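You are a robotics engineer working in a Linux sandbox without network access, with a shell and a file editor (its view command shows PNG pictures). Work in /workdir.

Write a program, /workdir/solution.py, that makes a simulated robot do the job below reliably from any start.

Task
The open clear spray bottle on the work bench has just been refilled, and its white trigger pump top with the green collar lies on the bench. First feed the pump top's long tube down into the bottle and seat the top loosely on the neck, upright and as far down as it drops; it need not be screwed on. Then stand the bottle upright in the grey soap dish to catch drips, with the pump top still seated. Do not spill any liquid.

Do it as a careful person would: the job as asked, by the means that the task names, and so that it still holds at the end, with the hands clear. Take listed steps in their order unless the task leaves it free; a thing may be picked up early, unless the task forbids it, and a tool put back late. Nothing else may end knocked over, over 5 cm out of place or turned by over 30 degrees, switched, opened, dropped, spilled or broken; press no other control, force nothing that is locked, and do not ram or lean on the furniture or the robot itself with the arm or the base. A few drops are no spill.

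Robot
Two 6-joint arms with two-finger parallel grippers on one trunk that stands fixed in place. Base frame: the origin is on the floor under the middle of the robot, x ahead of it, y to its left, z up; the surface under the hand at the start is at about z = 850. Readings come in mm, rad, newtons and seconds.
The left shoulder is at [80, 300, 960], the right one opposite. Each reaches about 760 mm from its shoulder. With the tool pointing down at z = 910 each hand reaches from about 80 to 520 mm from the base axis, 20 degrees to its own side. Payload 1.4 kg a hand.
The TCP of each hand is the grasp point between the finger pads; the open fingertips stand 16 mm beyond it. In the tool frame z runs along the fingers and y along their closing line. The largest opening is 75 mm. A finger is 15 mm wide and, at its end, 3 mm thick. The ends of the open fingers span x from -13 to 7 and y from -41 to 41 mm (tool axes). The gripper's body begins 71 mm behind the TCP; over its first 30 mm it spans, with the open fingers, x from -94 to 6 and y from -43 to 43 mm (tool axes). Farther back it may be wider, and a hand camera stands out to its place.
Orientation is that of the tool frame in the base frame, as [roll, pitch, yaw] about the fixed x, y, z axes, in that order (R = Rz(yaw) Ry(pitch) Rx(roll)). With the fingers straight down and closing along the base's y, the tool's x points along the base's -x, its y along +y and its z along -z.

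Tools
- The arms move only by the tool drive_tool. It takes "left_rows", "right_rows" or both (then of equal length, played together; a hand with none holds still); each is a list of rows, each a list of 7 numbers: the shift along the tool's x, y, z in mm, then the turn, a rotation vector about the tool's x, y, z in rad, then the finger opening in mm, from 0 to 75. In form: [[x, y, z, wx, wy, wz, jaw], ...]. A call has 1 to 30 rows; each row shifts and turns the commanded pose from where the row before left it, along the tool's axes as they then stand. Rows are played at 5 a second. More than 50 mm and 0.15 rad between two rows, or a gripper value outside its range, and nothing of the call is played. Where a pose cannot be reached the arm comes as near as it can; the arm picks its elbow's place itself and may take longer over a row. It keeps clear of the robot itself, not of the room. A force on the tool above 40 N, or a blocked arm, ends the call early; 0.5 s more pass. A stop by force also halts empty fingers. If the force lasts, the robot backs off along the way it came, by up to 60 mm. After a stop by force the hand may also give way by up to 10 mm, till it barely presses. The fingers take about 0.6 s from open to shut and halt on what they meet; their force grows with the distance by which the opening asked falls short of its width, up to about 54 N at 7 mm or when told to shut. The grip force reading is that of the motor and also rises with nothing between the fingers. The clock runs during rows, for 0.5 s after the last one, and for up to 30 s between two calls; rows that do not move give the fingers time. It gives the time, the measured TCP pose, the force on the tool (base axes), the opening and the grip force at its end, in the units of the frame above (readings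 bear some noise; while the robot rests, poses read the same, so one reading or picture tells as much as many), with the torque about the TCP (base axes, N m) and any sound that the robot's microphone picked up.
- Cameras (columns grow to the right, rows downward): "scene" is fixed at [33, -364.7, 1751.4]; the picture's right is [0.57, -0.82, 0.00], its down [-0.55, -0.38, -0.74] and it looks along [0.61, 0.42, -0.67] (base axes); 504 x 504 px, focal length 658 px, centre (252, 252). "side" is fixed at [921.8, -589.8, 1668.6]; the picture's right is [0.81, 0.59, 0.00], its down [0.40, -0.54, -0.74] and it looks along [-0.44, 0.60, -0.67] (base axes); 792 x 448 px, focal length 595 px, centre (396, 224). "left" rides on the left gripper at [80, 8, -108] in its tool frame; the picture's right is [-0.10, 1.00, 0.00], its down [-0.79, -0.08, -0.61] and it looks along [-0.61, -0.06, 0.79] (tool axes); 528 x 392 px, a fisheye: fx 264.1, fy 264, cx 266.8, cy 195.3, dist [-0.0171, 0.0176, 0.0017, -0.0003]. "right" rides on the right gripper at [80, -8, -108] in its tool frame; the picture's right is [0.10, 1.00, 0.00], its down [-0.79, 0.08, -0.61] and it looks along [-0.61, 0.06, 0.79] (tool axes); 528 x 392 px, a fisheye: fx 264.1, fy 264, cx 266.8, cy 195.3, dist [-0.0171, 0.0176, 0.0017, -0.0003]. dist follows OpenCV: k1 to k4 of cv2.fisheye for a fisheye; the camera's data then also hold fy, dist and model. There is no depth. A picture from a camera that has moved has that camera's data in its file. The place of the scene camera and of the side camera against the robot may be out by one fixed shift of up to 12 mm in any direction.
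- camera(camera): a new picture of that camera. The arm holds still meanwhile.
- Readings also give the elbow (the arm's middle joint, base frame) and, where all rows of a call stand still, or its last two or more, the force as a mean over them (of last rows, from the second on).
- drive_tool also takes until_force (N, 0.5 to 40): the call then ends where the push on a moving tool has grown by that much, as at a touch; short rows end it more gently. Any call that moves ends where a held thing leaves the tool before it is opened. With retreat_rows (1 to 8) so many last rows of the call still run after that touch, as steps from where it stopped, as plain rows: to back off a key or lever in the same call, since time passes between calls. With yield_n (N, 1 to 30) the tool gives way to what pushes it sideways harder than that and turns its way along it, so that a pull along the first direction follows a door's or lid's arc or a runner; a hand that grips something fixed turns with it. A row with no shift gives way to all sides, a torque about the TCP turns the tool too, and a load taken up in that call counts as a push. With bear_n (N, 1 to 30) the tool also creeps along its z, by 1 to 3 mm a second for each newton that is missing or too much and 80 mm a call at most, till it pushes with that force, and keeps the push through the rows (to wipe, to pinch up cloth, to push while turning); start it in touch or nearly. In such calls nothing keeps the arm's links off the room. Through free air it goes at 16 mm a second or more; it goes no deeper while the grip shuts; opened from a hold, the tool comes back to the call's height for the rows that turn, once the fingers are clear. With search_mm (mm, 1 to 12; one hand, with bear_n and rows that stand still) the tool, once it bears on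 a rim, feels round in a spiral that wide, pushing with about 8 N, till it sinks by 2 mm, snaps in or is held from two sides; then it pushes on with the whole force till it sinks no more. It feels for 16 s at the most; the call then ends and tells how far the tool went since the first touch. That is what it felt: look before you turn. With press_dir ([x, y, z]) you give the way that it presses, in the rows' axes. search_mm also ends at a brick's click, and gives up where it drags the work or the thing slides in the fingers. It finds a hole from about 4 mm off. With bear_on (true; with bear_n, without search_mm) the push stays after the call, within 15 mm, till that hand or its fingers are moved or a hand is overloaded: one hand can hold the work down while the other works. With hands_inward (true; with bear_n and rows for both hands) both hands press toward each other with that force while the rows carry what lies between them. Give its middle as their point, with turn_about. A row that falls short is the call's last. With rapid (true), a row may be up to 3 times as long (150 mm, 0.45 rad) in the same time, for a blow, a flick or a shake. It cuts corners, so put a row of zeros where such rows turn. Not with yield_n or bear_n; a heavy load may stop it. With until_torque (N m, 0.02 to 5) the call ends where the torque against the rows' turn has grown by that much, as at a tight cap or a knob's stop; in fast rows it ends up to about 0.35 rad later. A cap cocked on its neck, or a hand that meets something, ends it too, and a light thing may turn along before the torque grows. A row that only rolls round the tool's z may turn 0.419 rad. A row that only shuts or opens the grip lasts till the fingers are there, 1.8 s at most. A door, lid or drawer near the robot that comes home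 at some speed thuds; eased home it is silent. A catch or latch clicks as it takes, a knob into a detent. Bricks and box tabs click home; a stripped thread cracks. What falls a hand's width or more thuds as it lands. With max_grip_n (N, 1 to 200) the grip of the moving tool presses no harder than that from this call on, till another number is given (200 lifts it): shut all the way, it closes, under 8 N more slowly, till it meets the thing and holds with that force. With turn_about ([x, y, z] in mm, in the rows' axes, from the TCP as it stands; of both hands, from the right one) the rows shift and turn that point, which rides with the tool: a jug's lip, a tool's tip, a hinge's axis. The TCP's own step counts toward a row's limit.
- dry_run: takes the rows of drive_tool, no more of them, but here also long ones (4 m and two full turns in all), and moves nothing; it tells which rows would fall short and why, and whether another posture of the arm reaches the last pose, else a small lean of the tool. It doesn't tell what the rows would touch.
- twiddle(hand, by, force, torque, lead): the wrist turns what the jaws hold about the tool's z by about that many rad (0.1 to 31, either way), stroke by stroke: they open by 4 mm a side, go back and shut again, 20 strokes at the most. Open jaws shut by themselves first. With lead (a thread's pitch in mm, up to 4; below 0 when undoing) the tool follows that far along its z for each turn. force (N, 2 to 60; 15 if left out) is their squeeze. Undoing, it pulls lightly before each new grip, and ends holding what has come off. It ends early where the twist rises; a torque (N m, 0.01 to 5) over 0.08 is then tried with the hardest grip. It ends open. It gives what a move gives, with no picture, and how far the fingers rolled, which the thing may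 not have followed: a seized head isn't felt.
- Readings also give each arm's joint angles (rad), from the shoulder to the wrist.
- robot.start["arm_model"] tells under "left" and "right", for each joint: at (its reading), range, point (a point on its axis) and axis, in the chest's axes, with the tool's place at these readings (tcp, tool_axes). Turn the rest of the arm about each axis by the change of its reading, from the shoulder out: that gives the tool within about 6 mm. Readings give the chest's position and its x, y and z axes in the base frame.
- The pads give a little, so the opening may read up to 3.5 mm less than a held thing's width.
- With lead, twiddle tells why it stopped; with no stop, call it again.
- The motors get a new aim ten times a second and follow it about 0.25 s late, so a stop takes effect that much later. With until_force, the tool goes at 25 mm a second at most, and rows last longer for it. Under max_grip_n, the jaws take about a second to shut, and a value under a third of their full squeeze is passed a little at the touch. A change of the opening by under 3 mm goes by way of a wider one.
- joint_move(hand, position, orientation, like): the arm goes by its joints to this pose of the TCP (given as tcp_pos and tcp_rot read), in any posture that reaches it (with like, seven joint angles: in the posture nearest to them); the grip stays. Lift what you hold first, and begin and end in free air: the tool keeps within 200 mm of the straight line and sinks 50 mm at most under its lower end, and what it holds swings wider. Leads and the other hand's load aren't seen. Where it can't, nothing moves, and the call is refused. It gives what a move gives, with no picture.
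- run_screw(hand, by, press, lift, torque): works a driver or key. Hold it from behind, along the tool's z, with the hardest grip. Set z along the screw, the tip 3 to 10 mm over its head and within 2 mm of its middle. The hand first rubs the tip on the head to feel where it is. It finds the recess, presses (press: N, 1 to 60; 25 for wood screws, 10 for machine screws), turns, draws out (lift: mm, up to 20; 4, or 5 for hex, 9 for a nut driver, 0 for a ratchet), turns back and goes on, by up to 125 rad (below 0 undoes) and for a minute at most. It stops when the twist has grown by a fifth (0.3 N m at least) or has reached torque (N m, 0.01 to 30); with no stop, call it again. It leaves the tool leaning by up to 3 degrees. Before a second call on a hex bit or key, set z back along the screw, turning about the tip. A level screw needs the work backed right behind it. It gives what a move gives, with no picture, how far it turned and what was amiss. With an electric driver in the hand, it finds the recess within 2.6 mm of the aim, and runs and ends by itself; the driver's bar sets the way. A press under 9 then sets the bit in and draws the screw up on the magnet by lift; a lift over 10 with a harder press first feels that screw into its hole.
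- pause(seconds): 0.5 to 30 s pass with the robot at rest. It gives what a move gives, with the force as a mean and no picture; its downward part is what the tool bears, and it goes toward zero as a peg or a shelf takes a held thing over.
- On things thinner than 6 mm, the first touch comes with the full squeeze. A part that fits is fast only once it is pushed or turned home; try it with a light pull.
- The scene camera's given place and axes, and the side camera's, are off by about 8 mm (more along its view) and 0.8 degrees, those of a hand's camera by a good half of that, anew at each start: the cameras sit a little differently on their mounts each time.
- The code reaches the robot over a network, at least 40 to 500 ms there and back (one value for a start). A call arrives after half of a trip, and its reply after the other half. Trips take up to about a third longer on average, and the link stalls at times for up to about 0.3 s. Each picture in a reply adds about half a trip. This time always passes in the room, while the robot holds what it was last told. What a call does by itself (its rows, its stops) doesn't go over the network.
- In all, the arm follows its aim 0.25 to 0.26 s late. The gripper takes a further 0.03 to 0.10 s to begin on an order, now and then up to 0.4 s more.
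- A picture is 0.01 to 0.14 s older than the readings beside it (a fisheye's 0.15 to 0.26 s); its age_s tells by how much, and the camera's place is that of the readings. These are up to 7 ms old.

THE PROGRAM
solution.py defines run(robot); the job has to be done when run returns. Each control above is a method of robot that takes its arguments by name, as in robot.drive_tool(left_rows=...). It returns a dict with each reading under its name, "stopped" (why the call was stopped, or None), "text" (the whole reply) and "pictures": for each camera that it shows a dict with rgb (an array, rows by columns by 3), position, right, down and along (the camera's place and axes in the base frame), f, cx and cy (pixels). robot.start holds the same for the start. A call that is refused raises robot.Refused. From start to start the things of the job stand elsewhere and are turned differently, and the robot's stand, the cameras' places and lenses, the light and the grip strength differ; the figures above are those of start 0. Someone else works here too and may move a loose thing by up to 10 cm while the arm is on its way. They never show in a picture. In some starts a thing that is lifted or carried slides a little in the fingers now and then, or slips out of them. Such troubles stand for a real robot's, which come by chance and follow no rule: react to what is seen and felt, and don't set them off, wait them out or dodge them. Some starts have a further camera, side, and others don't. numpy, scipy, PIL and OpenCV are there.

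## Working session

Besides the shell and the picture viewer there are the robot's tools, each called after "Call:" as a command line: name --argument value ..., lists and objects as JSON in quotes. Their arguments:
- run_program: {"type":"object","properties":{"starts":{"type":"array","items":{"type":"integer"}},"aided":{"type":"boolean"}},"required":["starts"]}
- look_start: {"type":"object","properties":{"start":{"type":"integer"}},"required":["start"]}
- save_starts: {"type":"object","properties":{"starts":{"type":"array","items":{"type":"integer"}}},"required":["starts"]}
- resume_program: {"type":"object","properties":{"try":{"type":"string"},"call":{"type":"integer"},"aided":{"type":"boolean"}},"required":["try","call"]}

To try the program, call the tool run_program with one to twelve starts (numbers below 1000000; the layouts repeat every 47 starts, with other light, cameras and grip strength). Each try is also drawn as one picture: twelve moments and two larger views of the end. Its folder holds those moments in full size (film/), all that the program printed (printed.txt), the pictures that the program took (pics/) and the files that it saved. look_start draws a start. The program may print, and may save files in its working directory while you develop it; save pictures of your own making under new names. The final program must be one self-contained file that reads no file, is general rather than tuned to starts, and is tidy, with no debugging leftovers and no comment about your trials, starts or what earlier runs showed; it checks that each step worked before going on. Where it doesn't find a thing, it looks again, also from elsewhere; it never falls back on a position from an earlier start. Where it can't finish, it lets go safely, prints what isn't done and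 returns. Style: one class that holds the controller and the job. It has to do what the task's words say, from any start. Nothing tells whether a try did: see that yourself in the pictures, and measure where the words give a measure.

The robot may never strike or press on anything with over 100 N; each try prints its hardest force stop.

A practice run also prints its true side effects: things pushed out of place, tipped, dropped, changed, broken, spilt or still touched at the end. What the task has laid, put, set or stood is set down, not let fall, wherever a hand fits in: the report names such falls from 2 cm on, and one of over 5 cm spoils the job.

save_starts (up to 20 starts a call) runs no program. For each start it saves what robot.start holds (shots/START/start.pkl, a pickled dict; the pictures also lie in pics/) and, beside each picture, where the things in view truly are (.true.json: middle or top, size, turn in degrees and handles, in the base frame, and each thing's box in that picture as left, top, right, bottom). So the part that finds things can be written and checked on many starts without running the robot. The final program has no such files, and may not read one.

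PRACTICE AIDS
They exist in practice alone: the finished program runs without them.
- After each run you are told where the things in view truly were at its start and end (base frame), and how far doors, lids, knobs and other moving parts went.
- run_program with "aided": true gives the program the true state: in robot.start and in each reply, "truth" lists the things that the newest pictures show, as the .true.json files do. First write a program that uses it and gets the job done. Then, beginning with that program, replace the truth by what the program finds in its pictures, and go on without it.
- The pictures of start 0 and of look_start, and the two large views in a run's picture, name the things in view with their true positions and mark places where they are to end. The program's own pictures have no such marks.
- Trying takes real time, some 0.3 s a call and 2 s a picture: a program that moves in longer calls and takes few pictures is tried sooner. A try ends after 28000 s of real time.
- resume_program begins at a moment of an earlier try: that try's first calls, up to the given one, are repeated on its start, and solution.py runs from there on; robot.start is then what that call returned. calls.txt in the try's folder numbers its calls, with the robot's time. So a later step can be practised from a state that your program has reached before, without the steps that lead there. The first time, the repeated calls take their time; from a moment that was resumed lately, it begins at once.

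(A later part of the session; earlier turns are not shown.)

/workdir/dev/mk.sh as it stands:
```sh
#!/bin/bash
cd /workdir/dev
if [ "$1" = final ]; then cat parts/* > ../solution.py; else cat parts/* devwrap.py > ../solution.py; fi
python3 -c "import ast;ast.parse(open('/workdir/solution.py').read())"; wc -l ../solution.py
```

Call:
run_program --starts '[6160,6641,6690,6738,6786,6834,6882,6930,6978,7026,7074,7124]' --aided true

```text
start 6160: the program ran to its end; ended at 248 s after 190 calls; force stops 0; side effects: none; picture: runs/046_start6160/film.png
truly, at the start (base frame, mm): spray head middle [487.0, -55.0, 883.0], turned -91.0 degrees; spray bottle middle [625.0, -91.0, 969.0], turned -170.0 degrees; soap dish middle [633.0, 68.0, 862.0], turned -22.0 degrees; spray nozzle middle [486.0, -182.0, 859.0], turned to 90.0 degrees (shut 0.0, open 90.0); trigger middle [486.0, -148.0, 868.0], turned to -0.0 degrees (shut 0.0, open 19.0); left bench drawer middle [621.0, 407.0, 712.0], slid to 0.0 (shut 0.0, open 340.0); middle bench drawer middle [621.0, -120.0, 712.0], slid to 0.0 (shut 0.0, open 340.0); measuring jug middle [728.0, -370.0, 922.0], turned -120.0 degrees; scouring sponge middle [750.0, 450.0, 865.0]; bottle brush middle [613.0, -700.0, 882.0], turned -88.0 degrees; right bench drawer middle [621.0, -647.0, 712.0], slid to 0.0 (shut 0.0, open 340.0)
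truly, at the end (base frame, mm): spray head middle [635.0, 66.0, 1013.0], turned -25.0 degrees; spray bottle middle [635.0, 66.0, 978.0], turned 159.0 degrees; soap dish middle [633.0, 68.0, 862.0], turned -22.0 degrees; utility room light switch middle [163.0, 683.0, 1203.0], turned to 7.0 degrees (shut -7.0, open 7.0); bathroom light switch middle [136.0, 683.0, 1203.0], turned to 7.0 degrees (shut -7.0, open 7.0)
truly, parts that move: spray nozzle turns from 0 (shut) to 90 (open) degrees: 90 at the start, 90 to 90 on the way, 90 at the end; trigger turns from 0 (shut) to 19 (open) degrees: -0 at the start, -0 to -0 on the way, -0 at the end; left bench drawer slides from 0 (shut) to 340 (open) mm: 0 at the start, 0 to 0 on the way, 0 at the end; middle bench drawer slides from 0 (shut) to 340 (open) mm: 0 at the start, 0 to 0 on the way, 0 at the end; right bench drawer slides from 0 (shut) to 340 (open) mm: 0 at the start, 0 to 0 on the way, 0 at the end; utility room light switch turns from -7 (shut) to 7 (open) degrees: 7 at the start, 7 to 7 on the way, 7 at the end; bathroom light switch turns from -7 (shut) to 7 (open) degrees: 7 at the start, 7 to 7 on the way, 7 at the end
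Done: the bottle stands in the dish with its top seated.

start 6641: the program ran to its end; ended at 281 s after 202 calls; force stops 0; side effects: none; picture: runs/046_start6641/film.png
truly, at the start (base frame, mm): spray head middle [460.0, -105.0, 883.0], turned -91.0 degrees; spray bottle middle [704.0, -111.0, 969.0], turned -80.0 degrees; soap dish middle [547.0, 207.0, 862.0], turned 71.0 degrees; trigger middle [459.0, -198.0, 868.0], turned to -0.0 degrees (shut 0.0, open 19.0); left bench drawer middle [571.0, 357.0, 712.0], slid to 0.0 (shut 0.0, open 340.0); middle bench drawer middle [571.0, -170.0, 712.0], slid to 0.0 (shut 0.0, open 340.0); scouring sponge middle [700.0, 400.0, 865.0]; measuring jug middle [702.0, -420.0, 922.0], turned -120.0 degrees
truly, at the end (base frame, mm): spray head middle [552.0, 209.0, 1013.0], turned -17.0 degrees; spray bottle middle [551.0, 209.0, 978.0], turned -103.0 degrees; soap dish middle [547.0, 207.0, 862.0], turned 71.0 degrees; trigger middle [583.0, 199.0, 1102.0], turned to -0.0 degrees (shut 0.0, open 19.0); spray nozzle middle [597.0, 195.0, 1134.0], turned to 90.0 degrees (shut 0.0, open 90.0); measuring jug middle [702.0, -420.0, 922.0], turned -120.0 degrees
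truly, parts that move: trigger turns from 0 (shut) to 19 (open) degrees: -0 at the start, -0 to -0 on the way, -0 at the end; left bench drawer slides from 0 (shut) to 340 (open) mm: 0 at the start, 0 to 0 on the way, 0 at the end; middle bench drawer slides from 0 (shut) to 340 (open) mm: 0 at the start, 0 to 0 on the way, 0 at the end; utility room light switch turns from -7 (shut) to 7 (open) degrees: 7 at the start, 7 to 7 on the way, 7 at the end; spray nozzle turns from 0 (shut) to 90 (open) degrees: 90 at the start, 90 to 90 on the way, 90 at the end; bathroom light switch turns from -7 (shut) to 7 (open) degrees: 7 at the start, 7 to 7 on the way, 7 at the end; shower gel bottle flip lid turns from 0 (shut) to 150 (open) degrees: -0 at the start, -0 to -0 on the way, -0 at the end
Done: the bottle stands in the dish with its top seated.

start 6690: the program ran to its end; ended at 244 s after 179 calls; force stops 0; side effects: none; picture: runs/046_start6690/film.png
truly, at the start (base frame, mm): spray head middle [499.0, -237.0, 883.0], turned -91.0 degrees; spray bottle middle [593.0, -274.0, 969.0], turned 61.0 degrees; soap dish middle [551.0, 1.0, 862.0], turned -61.0 degrees; trigger middle [498.0, -330.0, 868.0], turned to -0.0 degrees (shut 0.0, open 19.0); spray nozzle middle [498.0, -364.0, 859.0], turned to 90.0 degrees (shut 0.0, open 90.0); left bench drawer middle [521.0, 307.0, 712.0], slid to 0.0 (shut 0.0, open 340.0); scouring sponge middle [650.0, 350.0, 865.0]; middle bench drawer middle [521.0, -220.0, 712.0], slid to 0.0 (shut 0.0, open 340.0); bar of soap middle [810.0, 310.0, 865.0], turned -75.0 degrees; nail brush middle [810.0, 450.0, 867.0], turned -70.0 degrees
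truly, at the end (base frame, mm): spray head middle [561.0, -1.0, 1013.0], turned 57.0 degrees; spray bottle middle [560.0, -1.0, 978.0], turned 120.0 degrees; soap dish middle [551.0, 1.0, 862.0], turned -61.0 degrees; spray nozzle middle [586.0, 39.0, 1134.0], turned to 90.0 degrees (shut 0.0, open 90.0); scouring sponge middle [650.0, 350.0, 865.0]; trigger middle [578.0, 27.0, 1102.0], turned to -0.0 degrees (shut 0.0, open 19.0)
truly, parts that move: trigger turns from 0 (shut) to 19 (open) degrees: -0 at the start, -0 to -0 on the way, -0 at the end; spray nozzle turns from 0 (shut) to 90 (open) degrees: 90 at the start, 90 to 90 on the way, 90 at the end; left bench drawer slides from 0 (shut) to 340 (open) mm: 0 at the start, 0 to 0 on the way, 0 at the end; middle bench drawer slides from 0 (shut) to 340 (open) mm: 0 at the start, 0 to 0 on the way, 0 at the end; utility room light switch turns from -7 (shut) to 7 (open) degrees: 7 at the start, 7 to 7 on the way, 7 at the end; bathroom light switch turns from -7 (shut) to 7 (open) degrees: 7 at the start, 7 to 7 on the way, 7 at the end
Done: the bottle stands in the dish with its top seated.

start 6738: the program ran to its end; ended at 327 s after 239 calls; force stops 0; side effects: none; picture: runs/046_start6738/film.png
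truly, at the start (base frame, mm): spray head middle [510.0, -155.0, 883.0], turned -91.0 degrees; spray bottle middle [723.0, -72.0, 969.0], turned 42.0 degrees; soap dish middle [713.0, 130.0, 862.0], turned 155.0 degrees; spray nozzle middle [509.0, -282.0, 859.0], turned to 90.0 degrees (shut 0.0, open 90.0); trigger middle [509.0, -248.0, 868.0], turned to -0.0 degrees (shut 0.0, open 19.0); left bench drawer middle [571.0, 307.0, 712.0], slid to 0.0 (shut 0.0, open 340.0); middle bench drawer middle [571.0, -220.0, 712.0], slid to 0.0 (shut 0.0, open 340.0); scouring sponge middle [700.0, 350.0, 865.0]; measuring jug middle [751.0, -470.0, 922.0], turned -120.0 degrees
truly, at the end (base frame, mm): spray head middle [721.0, 134.0, 1013.0], turned -5.0 degrees; spray bottle middle [721.0, 134.0, 978.0], turned -22.0 degrees; soap dish middle [713.0, 130.0, 862.0], turned 155.0 degrees
truly, parts that move: spray nozzle turns from 0 (shut) to 90 (open) degrees: 90 at the start, 90 to 90 on the way, 90 at the end; trigger turns from 0 (shut) to 19 (open) degrees: -0 at the start, -0 to -0 on the way, -0 at the end; left bench drawer slides from 0 (shut) to 340 (open) mm: 0 at the start, 0 to 0 on the way, 0 at the end; middle bench drawer slides from 0 (shut) to 340 (open) mm: 0 at the start, 0 to 0 on the way, 0 at the end; utility room light switch turns from -7 (shut) to 7 (open) degrees: 7 at the start, 7 to 7 on the way, 7 at the end; bathroom light switch turns from -7 (shut) to 7 (open) degrees: 7 at the start, 7 to 7 on the way, 7 at the end; soap dispenser pump slides from 0 (shut) to 13 (open) mm: -0 at the start, -0 to -0 on the way, -0 at the end
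Done: the bottle stands in the dish with its top seated.

start 6786: the program ran to its end; ended at 355 s after 232 calls; force stops 0; side effects: none; picture: runs/046_start6786/film.png
truly, at the start (base frame, mm): spray head middle [449.0, -50.0, 883.0], turned -91.0 degrees; spray bottle middle [636.0, -122.0, 969.0], turned 17.0 degrees; soap dish middle [508.0, 174.0, 862.0], turned 50.0 degrees; spray nozzle middle [448.0, -177.0, 859.0], turned to 90.0 degrees (shut 0.0, open 90.0); trigger middle [448.0, -143.0, 868.0], turned to -0.0 degrees (shut 0.0, open 19.0); left bench drawer middle [471.0, 307.0, 712.0], slid to 0.0 (shut 0.0, open 340.0); middle bench drawer middle [471.0, -220.0, 712.0], slid to 0.0 (shut 0.0, open 340.0); scouring sponge middle [600.0, 350.0, 865.0]; measuring jug middle [690.0, -365.0, 922.0], turned -120.0 degrees; bar of soap middle [760.0, 310.0, 865.0], turned -75.0 degrees; nail brush middle [760.0, 450.0, 867.0], turned -70.0 degrees; bottle brush middle [575.0, -695.0, 882.0], turned -88.0 degrees; oil vial middle [820.0, -150.0, 879.0], turned -90.0 degrees; vial cap middle [820.0, -150.0, 904.0], turned -90.0 degrees
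truly, at the end (base frame, mm): spray head middle [513.0, 174.0, 1013.0], turned 46.0 degrees; spray bottle middle [513.0, 174.0, 978.0], turned 47.0 degrees; soap dish middle [508.0, 174.0, 862.0], turned 50.0 degrees; trigger middle [536.0, 198.0, 1102.0], turned to -0.0 degrees (shut 0.0, open 19.0); spray nozzle middle [546.0, 208.0, 1134.0], turned to 90.0 degrees (shut 0.0, open 90.0); scouring sponge middle [600.0, 350.0, 865.0]; measuring jug middle [690.0, -365.0, 922.0], turned -120.0 degrees; left bench drawer middle [471.0, 307.0, 712.0], slid to 0.0 (shut 0.0, open 340.0)
truly, parts that move: spray nozzle turns from 0 (shut) to 90 (open) degrees: 90 at the start, 90 to 90 on the way, 90 at the end; trigger turns from 0 (shut) to 19 (open) degrees: -0 at the start, -0 to -0 on the way, -0 at the end; left bench drawer slides from 0 (shut) to 340 (open) mm: 0 at the start, 0 to 0 on the way, 0 at the end; middle bench drawer slides from 0 (shut) to 340 (open) mm: 0 at the start, 0 to 0 on the way, 0 at the end; shower gel bottle flip lid turns from 0 (shut) to 150 (open) degrees: -0 at the start, -0 to -0 on the way, -0 at the end; junior shampoo bottle flip lid turns from 0 (shut) to 150 (open) degrees: -0 at the start, -0 to -0 on the way, -0 at the end; soap dispenser pump slides from 0 (shut) to 13 (open) mm: -0 at the start, -0 to -0 on the way, -0 at the end; utility room light switch turns from -7 (shut) to 7 (open) degrees: 7 at the start, 7 to 7 on the way, 7 at the end
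advance: the top is not seen where it was
Done: the bottle stands in the dish with its top seated.

start 6834: the program ran to its end; ended at 391 s after 233 calls; force stops 0; side effects: none; picture: runs/046_start6834/film.png
truly, at the start (base frame, mm): spray head middle [549.0, -103.0, 883.0], turned -91.0 degrees; spray bottle middle [716.0, -68.0, 969.0], turned -57.0 degrees; soap dish middle [691.0, 99.0, 862.0], turned -98.0 degrees; spray nozzle middle [548.0, -230.0, 859.0], turned to 90.0 degrees (shut 0.0, open 90.0); trigger middle [548.0, -196.0, 868.0], turned to -0.0 degrees (shut 0.0, open 19.0); left bench drawer middle [571.0, 257.0, 712.0], slid to 0.0 (shut 0.0, open 340.0); middle bench drawer middle [571.0, -270.0, 712.0], slid to 0.0 (shut 0.0, open 340.0); scouring sponge middle [700.0, 300.0, 865.0]; measuring jug middle [790.0, -418.0, 922.0], turned -120.0 degrees
truly, at the end (base frame, mm): spray head middle [697.0, 100.0, 1013.0], turned -6.0 degrees; spray bottle middle [696.0, 100.0, 978.0], turned -97.0 degrees; soap dish middle [691.0, 99.0, 862.0], turned -97.0 degrees; utility room light switch middle [113.0, 533.0, 1203.0], turned to 7.0 degrees (shut -7.0, open 7.0); bathroom light switch middle [86.0, 533.0, 1203.0], turned to 7.0 degrees (shut -7.0, open 7.0)
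truly, parts that move: spray nozzle turns from 0 (shut) to 90 (open) degrees: 90 at the start, 90 to 90 on the way, 90 at the end; trigger turns from 0 (shut) to 19 (open) degrees: -0 at the start, -0 to -0 on the way, -0 at the end; left bench drawer slides from 0 (shut) to 340 (open) mm: 0 at the start, 0 to 0 on the way, 0 at the end; middle bench drawer slides from 0 (shut) to 340 (open) mm: 0 at the start, 0 to 0 on the way, 0 at the end; utility room light switch turns from -7 (shut) to 7 (open) degrees: 7 at the start, 7 to 7 on the way, 7 at the end; bathroom light switch turns from -7 (shut) to 7 (open) degrees: 7 at the start, 7 to 7 on the way, 7 at the end; soap dispenser pump slides from 0 (shut) to 13 (open) mm: -0 at the start, -0 to -0 on the way, -0 at the end
Done: the bottle stands in the dish with its top seated.

start 6882: the simulator could not run this start; take another

start 6930: the program ran to its end; ended at 252 s after 196 calls; force stops 0; side effects: none; picture: runs/046_start6930/film.png
truly, at the start (base frame, mm): spray head middle [427.0, -155.0, 883.0], turned -91.0 degrees; spray bottle middle [671.0, -75.0, 969.0], turned -174.0 degrees; soap dish middle [567.0, 103.0, 862.0], turned 146.0 degrees; spray nozzle middle [426.0, -282.0, 859.0], turned to 90.0 degrees (shut 0.0, open 90.0); trigger middle [426.0, -248.0, 868.0], turned to -0.0 degrees (shut 0.0, open 19.0); left bench drawer middle [521.0, 307.0, 712.0], slid to 0.0 (shut 0.0, open 340.0); scouring sponge middle [650.0, 350.0, 865.0]; middle bench drawer middle [521.0, -220.0, 712.0], slid to 0.0 (shut 0.0, open 340.0); measuring jug middle [669.0, -470.0, 922.0], turned -120.0 degrees; bar of soap middle [810.0, 310.0, 865.0], turned -75.0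 degrees; nail brush middle [810.0, 450.0, 867.0], turned -70.0 degrees
truly, at the end (base frame, mm): spray head middle [567.0, 104.0, 1013.0], turned -14.0 degrees; spray bottle middle [566.0, 104.0, 978.0], turned 139.0 degrees; soap dish middle [567.0, 103.0, 862.0], turned 146.0 degrees; trigger middle [598.0, 96.0, 1102.0], turned to -0.0 degrees (shut 0.0, open 19.0); spray nozzle middle [613.0, 92.0, 1134.0], turned to 90.0 degrees (shut 0.0, open 90.0); scouring sponge middle [650.0, 350.0, 865.0]; measuring jug middle [669.0, -470.0, 922.0], turned -120.0 degrees
truly, parts that move: spray nozzle turns from 0 (shut) to 90 (open) degrees: 90 at the start, 90 to 90 on the way, 90 at the end; trigger turns from 0 (shut) to 19 (open) degrees: -0 at the start, -0 to -0 on the way, -0 at the end; left bench drawer slides from 0 (shut) to 340 (open) mm: 0 at the start, 0 to 0 on the way, 0 at the end; middle bench drawer slides from 0 (shut) to 340 (open) mm: 0 at the start, 0 to 0 on the way, 0 at the end; utility room light switch turns from -7 (shut) to 7 (open) degrees: 7 at the start, 7 to 7 on the way, 7 at the end; bathroom light switch turns from -7 (shut) to 7 (open) degrees: 7 at the start, 7 to 7 on the way, 7 at the end; shower gel bottle flip lid turns from 0 (shut) to 150 (open) degrees: -0 at the start, -0 to -0 on the way, -0 at the end; junior shampoo bottle flip lid turns from 0 (shut) to 150 (open) degrees: -0 at the start, -0 to -0 on the way, -0 at the end
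Done: the bottle stands in the dish with its top seated.

start 6978: the program ran to its end; ended at 290 s after 177 calls; force stops 0; side effects: none; picture: runs/046_start6978/film.png
truly, at the start (base frame, mm): spray head middle [551.0, -155.0, 883.0], turned -91.0 degrees; spray bottle middle [630.0, -109.0, 969.0], turned -64.0 degrees; soap dish middle [694.0, 128.0, 862.0], turned 106.0 degrees; spray nozzle middle [550.0, -282.0, 859.0], turned to 90.0 degrees (shut 0.0, open 90.0); trigger middle [550.0, -248.0, 868.0], turned to -0.0 degrees (shut 0.0, open 19.0); left bench drawer middle [721.0, 307.0, 712.0], slid to 0.0 (shut 0.0, open 340.0); middle bench drawer middle [721.0, -220.0, 712.0], slid to 0.0 (shut 0.0, open 340.0); measuring jug middle [793.0, -470.0, 922.0], turned -120.0 degrees
truly, at the end (base frame, mm): spray head middle [696.0, 126.0, 1013.0], turned 15.0 degrees; spray bottle middle [695.0, 126.0, 978.0], turned -81.0 degrees; soap dish middle [694.0, 128.0, 862.0], turned 106.0 degrees; utility room light switch middle [263.0, 583.0, 1203.0], turned to 7.0 degrees (shut -7.0, open 7.0); bathroom light switch middle [236.0, 583.0, 1203.0], turned to 7.0 degrees (shut -7.0, open 7.0)
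truly, parts that move: spray nozzle turns from 0 (shut) to 90 (open) degrees: 90 at the start, 90 to 90 on the way, 90 at the end; trigger turns from 0 (shut) to 19 (open) degrees: -0 at the start, -0 to -0 on the way, -0 at the end; left bench drawer slides from 0 (shut) to 340 (open) mm: 0 at the start, 0 to 0 on the way, 0 at the end; middle bench drawer slides from 0 (shut) to 340 (open) mm: 0 at the start, 0 to 0 on the way, 0 at the end; utility room light switch turns from -7 (shut) to 7 (open) degrees: 7 at the start, 7 to 7 on the way, 7 at the end; bathroom light switch turns from -7 (shut) to 7 (open) degrees: 7 at the start, 7 to 7 on the way, 7 at the end
Done: the bottle stands in the dish with its top seated.

start 7026: the program ran to its end; ended at 319 s after 245 calls; force stops 0; side effects: none; picture: runs/046_start7026/film.png
truly, at the start (base frame, mm): spray head middle [495.0, -55.0, 883.0], turned -91.0 degrees; spray bottle middle [579.0, 67.0, 969.0], turned 73.0 degrees; soap dish middle [732.0, 14.0, 862.0], turned -27.0 degrees; spray nozzle middle [494.0, -182.0, 859.0], turned to 90.0 degrees (shut 0.0, open 90.0); trigger middle [494.0, -148.0, 868.0], turned to -0.0 degrees (shut 0.0, open 19.0); left bench drawer middle [621.0, 407.0, 712.0], slid to 0.0 (shut 0.0, open 340.0); middle bench drawer middle [621.0, -120.0, 712.0], slid to 0.0 (shut 0.0, open 340.0); measuring jug middle [736.0, -370.0, 922.0], turned -120.0 degrees; scouring sponge middle [750.0, 450.0, 865.0]; bottle brush middle [621.0, -700.0, 882.0], turned -88.0 degrees; right bench drawer middle [621.0, -647.0, 712.0], slid to 0.0 (shut 0.0, open 340.0)
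truly, at the end (base frame, mm): spray head middle [730.0, 8.0, 1013.0], turned -71.0 degrees; spray bottle middle [730.0, 9.0, 978.0], turned -28.0 degrees; soap dish middle [732.0, 14.0, 862.0], turned -27.0 degrees
truly, parts that move: spray nozzle turns from 0 (shut) to 90 (open) degrees: 90 at the start, 90 to 90 on the way, 90 at the end; trigger turns from 0 (shut) to 19 (open) degrees: -0 at the start, -0 to -0 on the way, -0 at the end; left bench drawer slides from 0 (shut) to 340 (open) mm: 0 at the start, 0 to 0 on the way, 0 at the end; middle bench drawer slides from 0 (shut) to 340 (open) mm: 0 at the start, 0 to 0 on the way, 0 at the end; right bench drawer slides from 0 (shut) to 340 (open) mm: 0 at the start, 0 to 0 on the way, 0 at the end; utility room light switch turns from -7 (shut) to 7 (open) degrees: 7 at the start, 7 to 7 on the way, 7 at the end; bathroom light switch turns from -7 (shut) to 7 (open) degrees: 7 at the start, 7 to 7 on the way, 7 at the end
Done: the bottle stands in the dish with its top seated.

start 7074: the program ran to its end; ended at 343 s after 194 calls; force stops 0; side effects: none; picture: runs/046_start7074/film.png
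truly, at the start (base frame, mm): spray head middle [549.0, -148.0, 883.0], turned -91.0 degrees; spray bottle middle [642.0, -28.0, 969.0], turned 65.0 degrees; soap dish middle [642.0, 159.0, 862.0], turned -49.0 degrees; spray nozzle middle [548.0, -275.0, 859.0], turned to 90.0 degrees (shut 0.0, open 90.0); trigger middle [548.0, -241.0, 868.0], turned to -0.0 degrees (shut 0.0, open 19.0); left bench drawer middle [571.0, 357.0, 712.0], slid to 0.0 (shut 0.0, open 340.0); middle bench drawer middle [571.0, -170.0, 712.0], slid to 0.0 (shut 0.0, open 340.0); scouring sponge middle [700.0, 400.0, 865.0]; measuring jug middle [790.0, -463.0, 922.0], turned -120.0 degrees
truly, at the end (base frame, mm): spray head middle [644.0, 165.0, 1013.0], turned 91.0 degrees; spray bottle middle [644.0, 164.0, 978.0], turned 127.0 degrees; soap dish middle [642.0, 159.0, 862.0], turned -49.0 degrees; spray nozzle middle [644.0, 212.0, 1134.0], turned to 90.0 degrees (shut 0.0, open 90.0); trigger middle [644.0, 198.0, 1102.0], turned to -0.0 degrees (shut 0.0, open 19.0); utility room light switch middle [113.0, 633.0, 1203.0], turned to 7.0 degrees (shut -7.0, open 7.0); bathroom light switch middle [86.0, 633.0, 1203.0], turned to 7.0 degrees (shut -7.0, open 7.0)
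truly, parts that move: spray nozzle turns from 0 (shut) to 90 (open) degrees: 90 at the start, 90 to 90 on the way, 90 at the end; trigger turns from 0 (shut) to 19 (open) degrees: -0 at the start, -0 to -0 on the way, -0 at the end; left bench drawer slides from 0 (shut) to 340 (open) mm: 0 at the start, 0 to 0 on the way, 0 at the end; middle bench drawer slides from 0 (shut) to 340 (open) mm: 0 at the start, 0 to 0 on the way, 0 at the end; utility room light switch turns from -7 (shut) to 7 (open) degrees: 7 at the start, 7 to 7 on the way, 7 at the end; bathroom light switch turns from -7 (shut) to 7 (open) degrees: 7 at the start, 7 to 7 on the way, 7 at the end; soap dispenser pump slides from 0 (shut) to 13 (open) mm: -0 at the start, -0 to -0 on the way, -0 at the end
Done: the bottle stands in the dish with its top seated.

start 7124: the program ran to its end; ended at 432 s after 312 calls; force stops 0; side effects: none; picture: runs/046_start7124/film.png
truly, at the start (base frame, mm): spray head middle [511.0, -15.0, 877.0], turned -26.0 degrees; spray bottle middle [532.0, -254.0, 969.0], turned 29.0 degrees; soap dish middle [595.0, 87.0, 862.0], turned 103.0 degrees; left bench drawer middle [571.0, 257.0, 712.0], slid to 0.0 (shut 0.0, open 340.0); spray nozzle middle [500.0, -143.0, 859.0], turned to 90.0 degrees (shut 0.0, open 90.0); trigger middle [501.0, -108.0, 864.0], turned to -0.0 degrees (shut 0.0, open 19.0); scouring sponge middle [700.0, 300.0, 865.0]; middle bench drawer middle [571.0, -270.0, 712.0], slid to 0.0 (shut 0.0, open 340.0)
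truly, at the end (base frame, mm): spray head middle [600.0, 88.0, 1013.0], turned 173.0 degrees; spray bottle middle [600.0, 88.0, 978.0], turned 99.0 degrees; soap dish middle [595.0, 87.0, 862.0], turned 103.0 degrees; spray nozzle middle [553.0, 93.0, 1134.0], turned to 90.0 degrees (shut 0.0, open 90.0); trigger middle [567.0, 92.0, 1102.0], turned to -0.0 degrees (shut 0.0, open 19.0)
truly, parts that move: left bench drawer slides from 0 (shut) to 340 (open) mm: 0 at the start, 0 to 0 on the way, 0 at the end; spray nozzle turns from 0 (shut) to 90 (open) degrees: 90 at the start, 90 to 90 on the way, 90 at the end; trigger turns from 0 (shut) to 19 (open) degrees: -0 at the start, -0 to -0 on the way, -0 at the end; middle bench drawer slides from 0 (shut) to 340 (open) mm: 0 at the start, 0 to 0 on the way, 0 at the end; utility room light switch turns from -7 (shut) to 7 (open) degrees: 7 at the start, 7 to 7 on the way, 7 at the end; bathroom light switch turns from -7 (shut) to 7 (open) degrees: 7 at the start, 7 to 7 on the way, 7 at the end
Done: the bottle stands in the dish with its top seated.
```

```bash
cd /workdir/runs; grep -H " lower .*in dish" 046*/dbg.txt | cut -c5-170; grep -H "locate_top True.*depth -" 046*/dbg.txt | cut -c5-160; grep -A5 "confirm!FAILED" 046_start6786/dbg.txt | cut -c1-160; grep -H '!!' 046*/dbg.txt | cut -c1-200 | head; cd ../dev; cp -r parts old/parts_046; ./mk.sh final; python -c "
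print([47*(160+i)+k for i,k in enumerate([13,25,26,27,28,29,31,32,33,34,35,36])])"
```

```text
start6160/dbg.txt:170 lower 2.3 TRUE bottle [632.  67. 859.] tilt 1 top-b [ -1.9   0.4 234.1] tilt 1 in dish [-0.6 -1.3  9. ] -179
start6641/dbg.txt:182 lower 4.5 TRUE bottle [544. 209. 859.] tilt 3 in dish [0.9 3.5 9. ] -174
start6690/dbg.txt:159 lower 4.4 TRUE bottle [556.   0. 858.] tilt 2 top-b [ -4.1   1.6 235.7] tilt 2 in dish [3.3 3.9 8. ] -179
start6738/dbg.txt:219 lower 4.1 TRUE bottle [716. 132. 858.] tilt 2 top-b [ -4.1  -0.6 235.4] tilt 2 in dish [-1.9 -3.1  8. ] -177
start6786/dbg.txt:212 lower 4.0 TRUE bottle [509. 173. 858.] tilt 2 top-b [ -3.6  -0.3 235.3] tilt 2 in dish [-0.1 -1.4  8. ] -3
start6834/dbg.txt:213 lower 0.9 TRUE bottle [691. 100. 859.] tilt 2 top-b [ -3.7   0.2 234.3] tilt 2 in dish [-1.  -0.1  9. ] -0
start6930/dbg.txt:176 lower -1.3 TRUE bottle [566. 104. 860.] tilt 0 top-b [ -0.6   0.1 233.8] tilt 1 in dish [ 1.4 -0.3 10. ] -7
start6978/dbg.txt:157 lower 2.2 TRUE bottle [690. 127. 859.] tilt 3 top-b [ -4.9   1.1 234.6] tilt 3 in dish [0.1 4.1 9. ] 173
start7026/dbg.txt:225 lower -0.1 TRUE bottle [728.  11. 859.] tilt 2 top-b [ -2.1   1.9 233.9] tilt 2 in dish [-2.2 -4.5  9. ] -1
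start7074/dbg.txt:174 lower 3.1 TRUE bottle [642. 164. 859.] tilt 1 top-b [ -2.9   0.8 234. ] tilt 1 in dish [-3.8  3.3  9. ] 176
start7124/dbg.txt:292 lower 0.9 TRUE bottle [595.  87. 859.] tilt 2 top-b [ -4.6  -0.5 234.4] tilt 2 in dish [-0.  0.  9.] -4
start6160/dbg.txt:42 locate_top True [ 486.4 -133.8  895.7] err 0.1 -0.7 -2.3 / 0 0 -4 depth -1.0 q 0.66 0.71 0.66 0.72 0.66 0.72
start6641/dbg.txt:42 locate_top True [ 460.5 -182.2  896.3] err 1.2 0.9 -1.8 / -0 0 -2 depth -1.0 q 0.82 0.82 0.82 0.82 0.82 0.82
start6690/dbg.txt:42 locate_top True [ 499.  -314.   896.8] err 0.7 1.1 -1.3 / -0 0 -4 depth -1.0 q 0.79 0.35 0.78 0.79
start6738/dbg.txt:42 locate_top True [ 509.9 -233.4  896. ] err 0.6 -0.3 -2.1 / -0 0 -5 depth -1.0 q 0.78 0.82 0.82 0.83 0.83 0.82
start6738/dbg.txt:92 locate_top True [ 509.3 -233.   896.7] err -0.1 0.1 -1.4 / 0 0 -3 depth -1.0 q 0.82 0.81 0.81 0.81 0.81 0.81
start6786/dbg.txt:42 locate_top True [ 448.3 -128.8  897. ] err -0.1 -0.7 -1.1 / 0 0 -2 depth -1.0 q 0.81 0.81 0.75 0.80 0.81 0.80
start6786/dbg.txt:67 locate_top True [ 448.7 -128.8  896.5] err 0.4 -0.7 -1.6 / 0 -0 -2 depth -1.0 q 0.80 0.80 0.81 0.81 0.74 0.80
start6834/dbg.txt:42 locate_top True [ 549.2 -181.5  893.9] err 0.8 -0.4 -4.2 / 0 0 -4 depth -1.0 q 0.73 0.80 0.73 0.80 0.80 0.80
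start6834/dbg.txt:98 locate_top True [ 547.5 -181.3  894.7] err -0.8 -0.2 -3.4 / 0 0 -3 depth -1.0 q 0.76 0.75 0.75 0.76 0.75 0.75
start6930/dbg.txt:42 locate_top True [ 426.8 -231.9  896.4] err 0.4 1.2 -1.7 / 0 0 -3 depth -1.0 q 0.80 0.80 0.80 0.80 0.80 0.80
start6978/dbg.txt:42 locate_top True [ 552.8 -231.4  894.2] err 2.4 1.7 -3.9 / -0 1 -5 depth -1.0 q 0.78 0.43 0.71 0.77 0.40 0.77
start7026/dbg.txt:42 locate_top True [ 495.9 -132.6  893.5] err 1.5 0.5 -4.6 / 0 0 -3 depth -1.0 q 0.82 0.81 0.75 0.82 0.77 0.82
start7074/dbg.txt:42 locate_top True [ 550.2 -224.3  894.4] err 1.8 1.8 -3.7 / -0 0 -3 depth -1.0 q 0.79 0.82 0.76 0.83 0.82 0.82
start7124/dbg.txt:42 locate_top True [475.2 -85.5 867. ] err -0.3 0.3 -1.2 / 0 1 0 depth -1.0 q 0.64 0.36 0.64 0.64
start7124/dbg.txt:108 locate_top True [475.5 -85.3 866.5] err -0.0 0.5 -1.6 / -1 -0 0 depth -1.0 q 0.61 0.61 0.18 0.24 0.62 0.61 0.61 0.62 0.13 0.13 0.15 0.
start7124/dbg.txt:146 locate_top True [ 467.8 -125.7  867.4] err 0.6 0.5 -0.7 / -1 -0 2 depth -1.0 q 0.75 0.29 0.75 0.75
55 confirm!FAILED top err -0.7 -1.4 -0.3 / -0 1 -2 moved 1.0 q 0.79
55 pick!FAILED top right gap 55.7  err -0.7 -1.4 -0.3 / -0 1 -2
55 advance!FAILED FAILED t=76.0
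56 recover False
67 locate bottle True [ 636.3 -122.2  848.1] err 0.3 -0.2 -1.9 / 2 q 0.82
67 locate dish True [508.1 173.  848.4] err 0.1 -1.0 -1.6 / -0 q 0.84
1529 ../solution.py
[7533, 7592, 7640, 7688, 7736, 7784, 7833, 7881, 7929, 7977, 8025, 8073]
```

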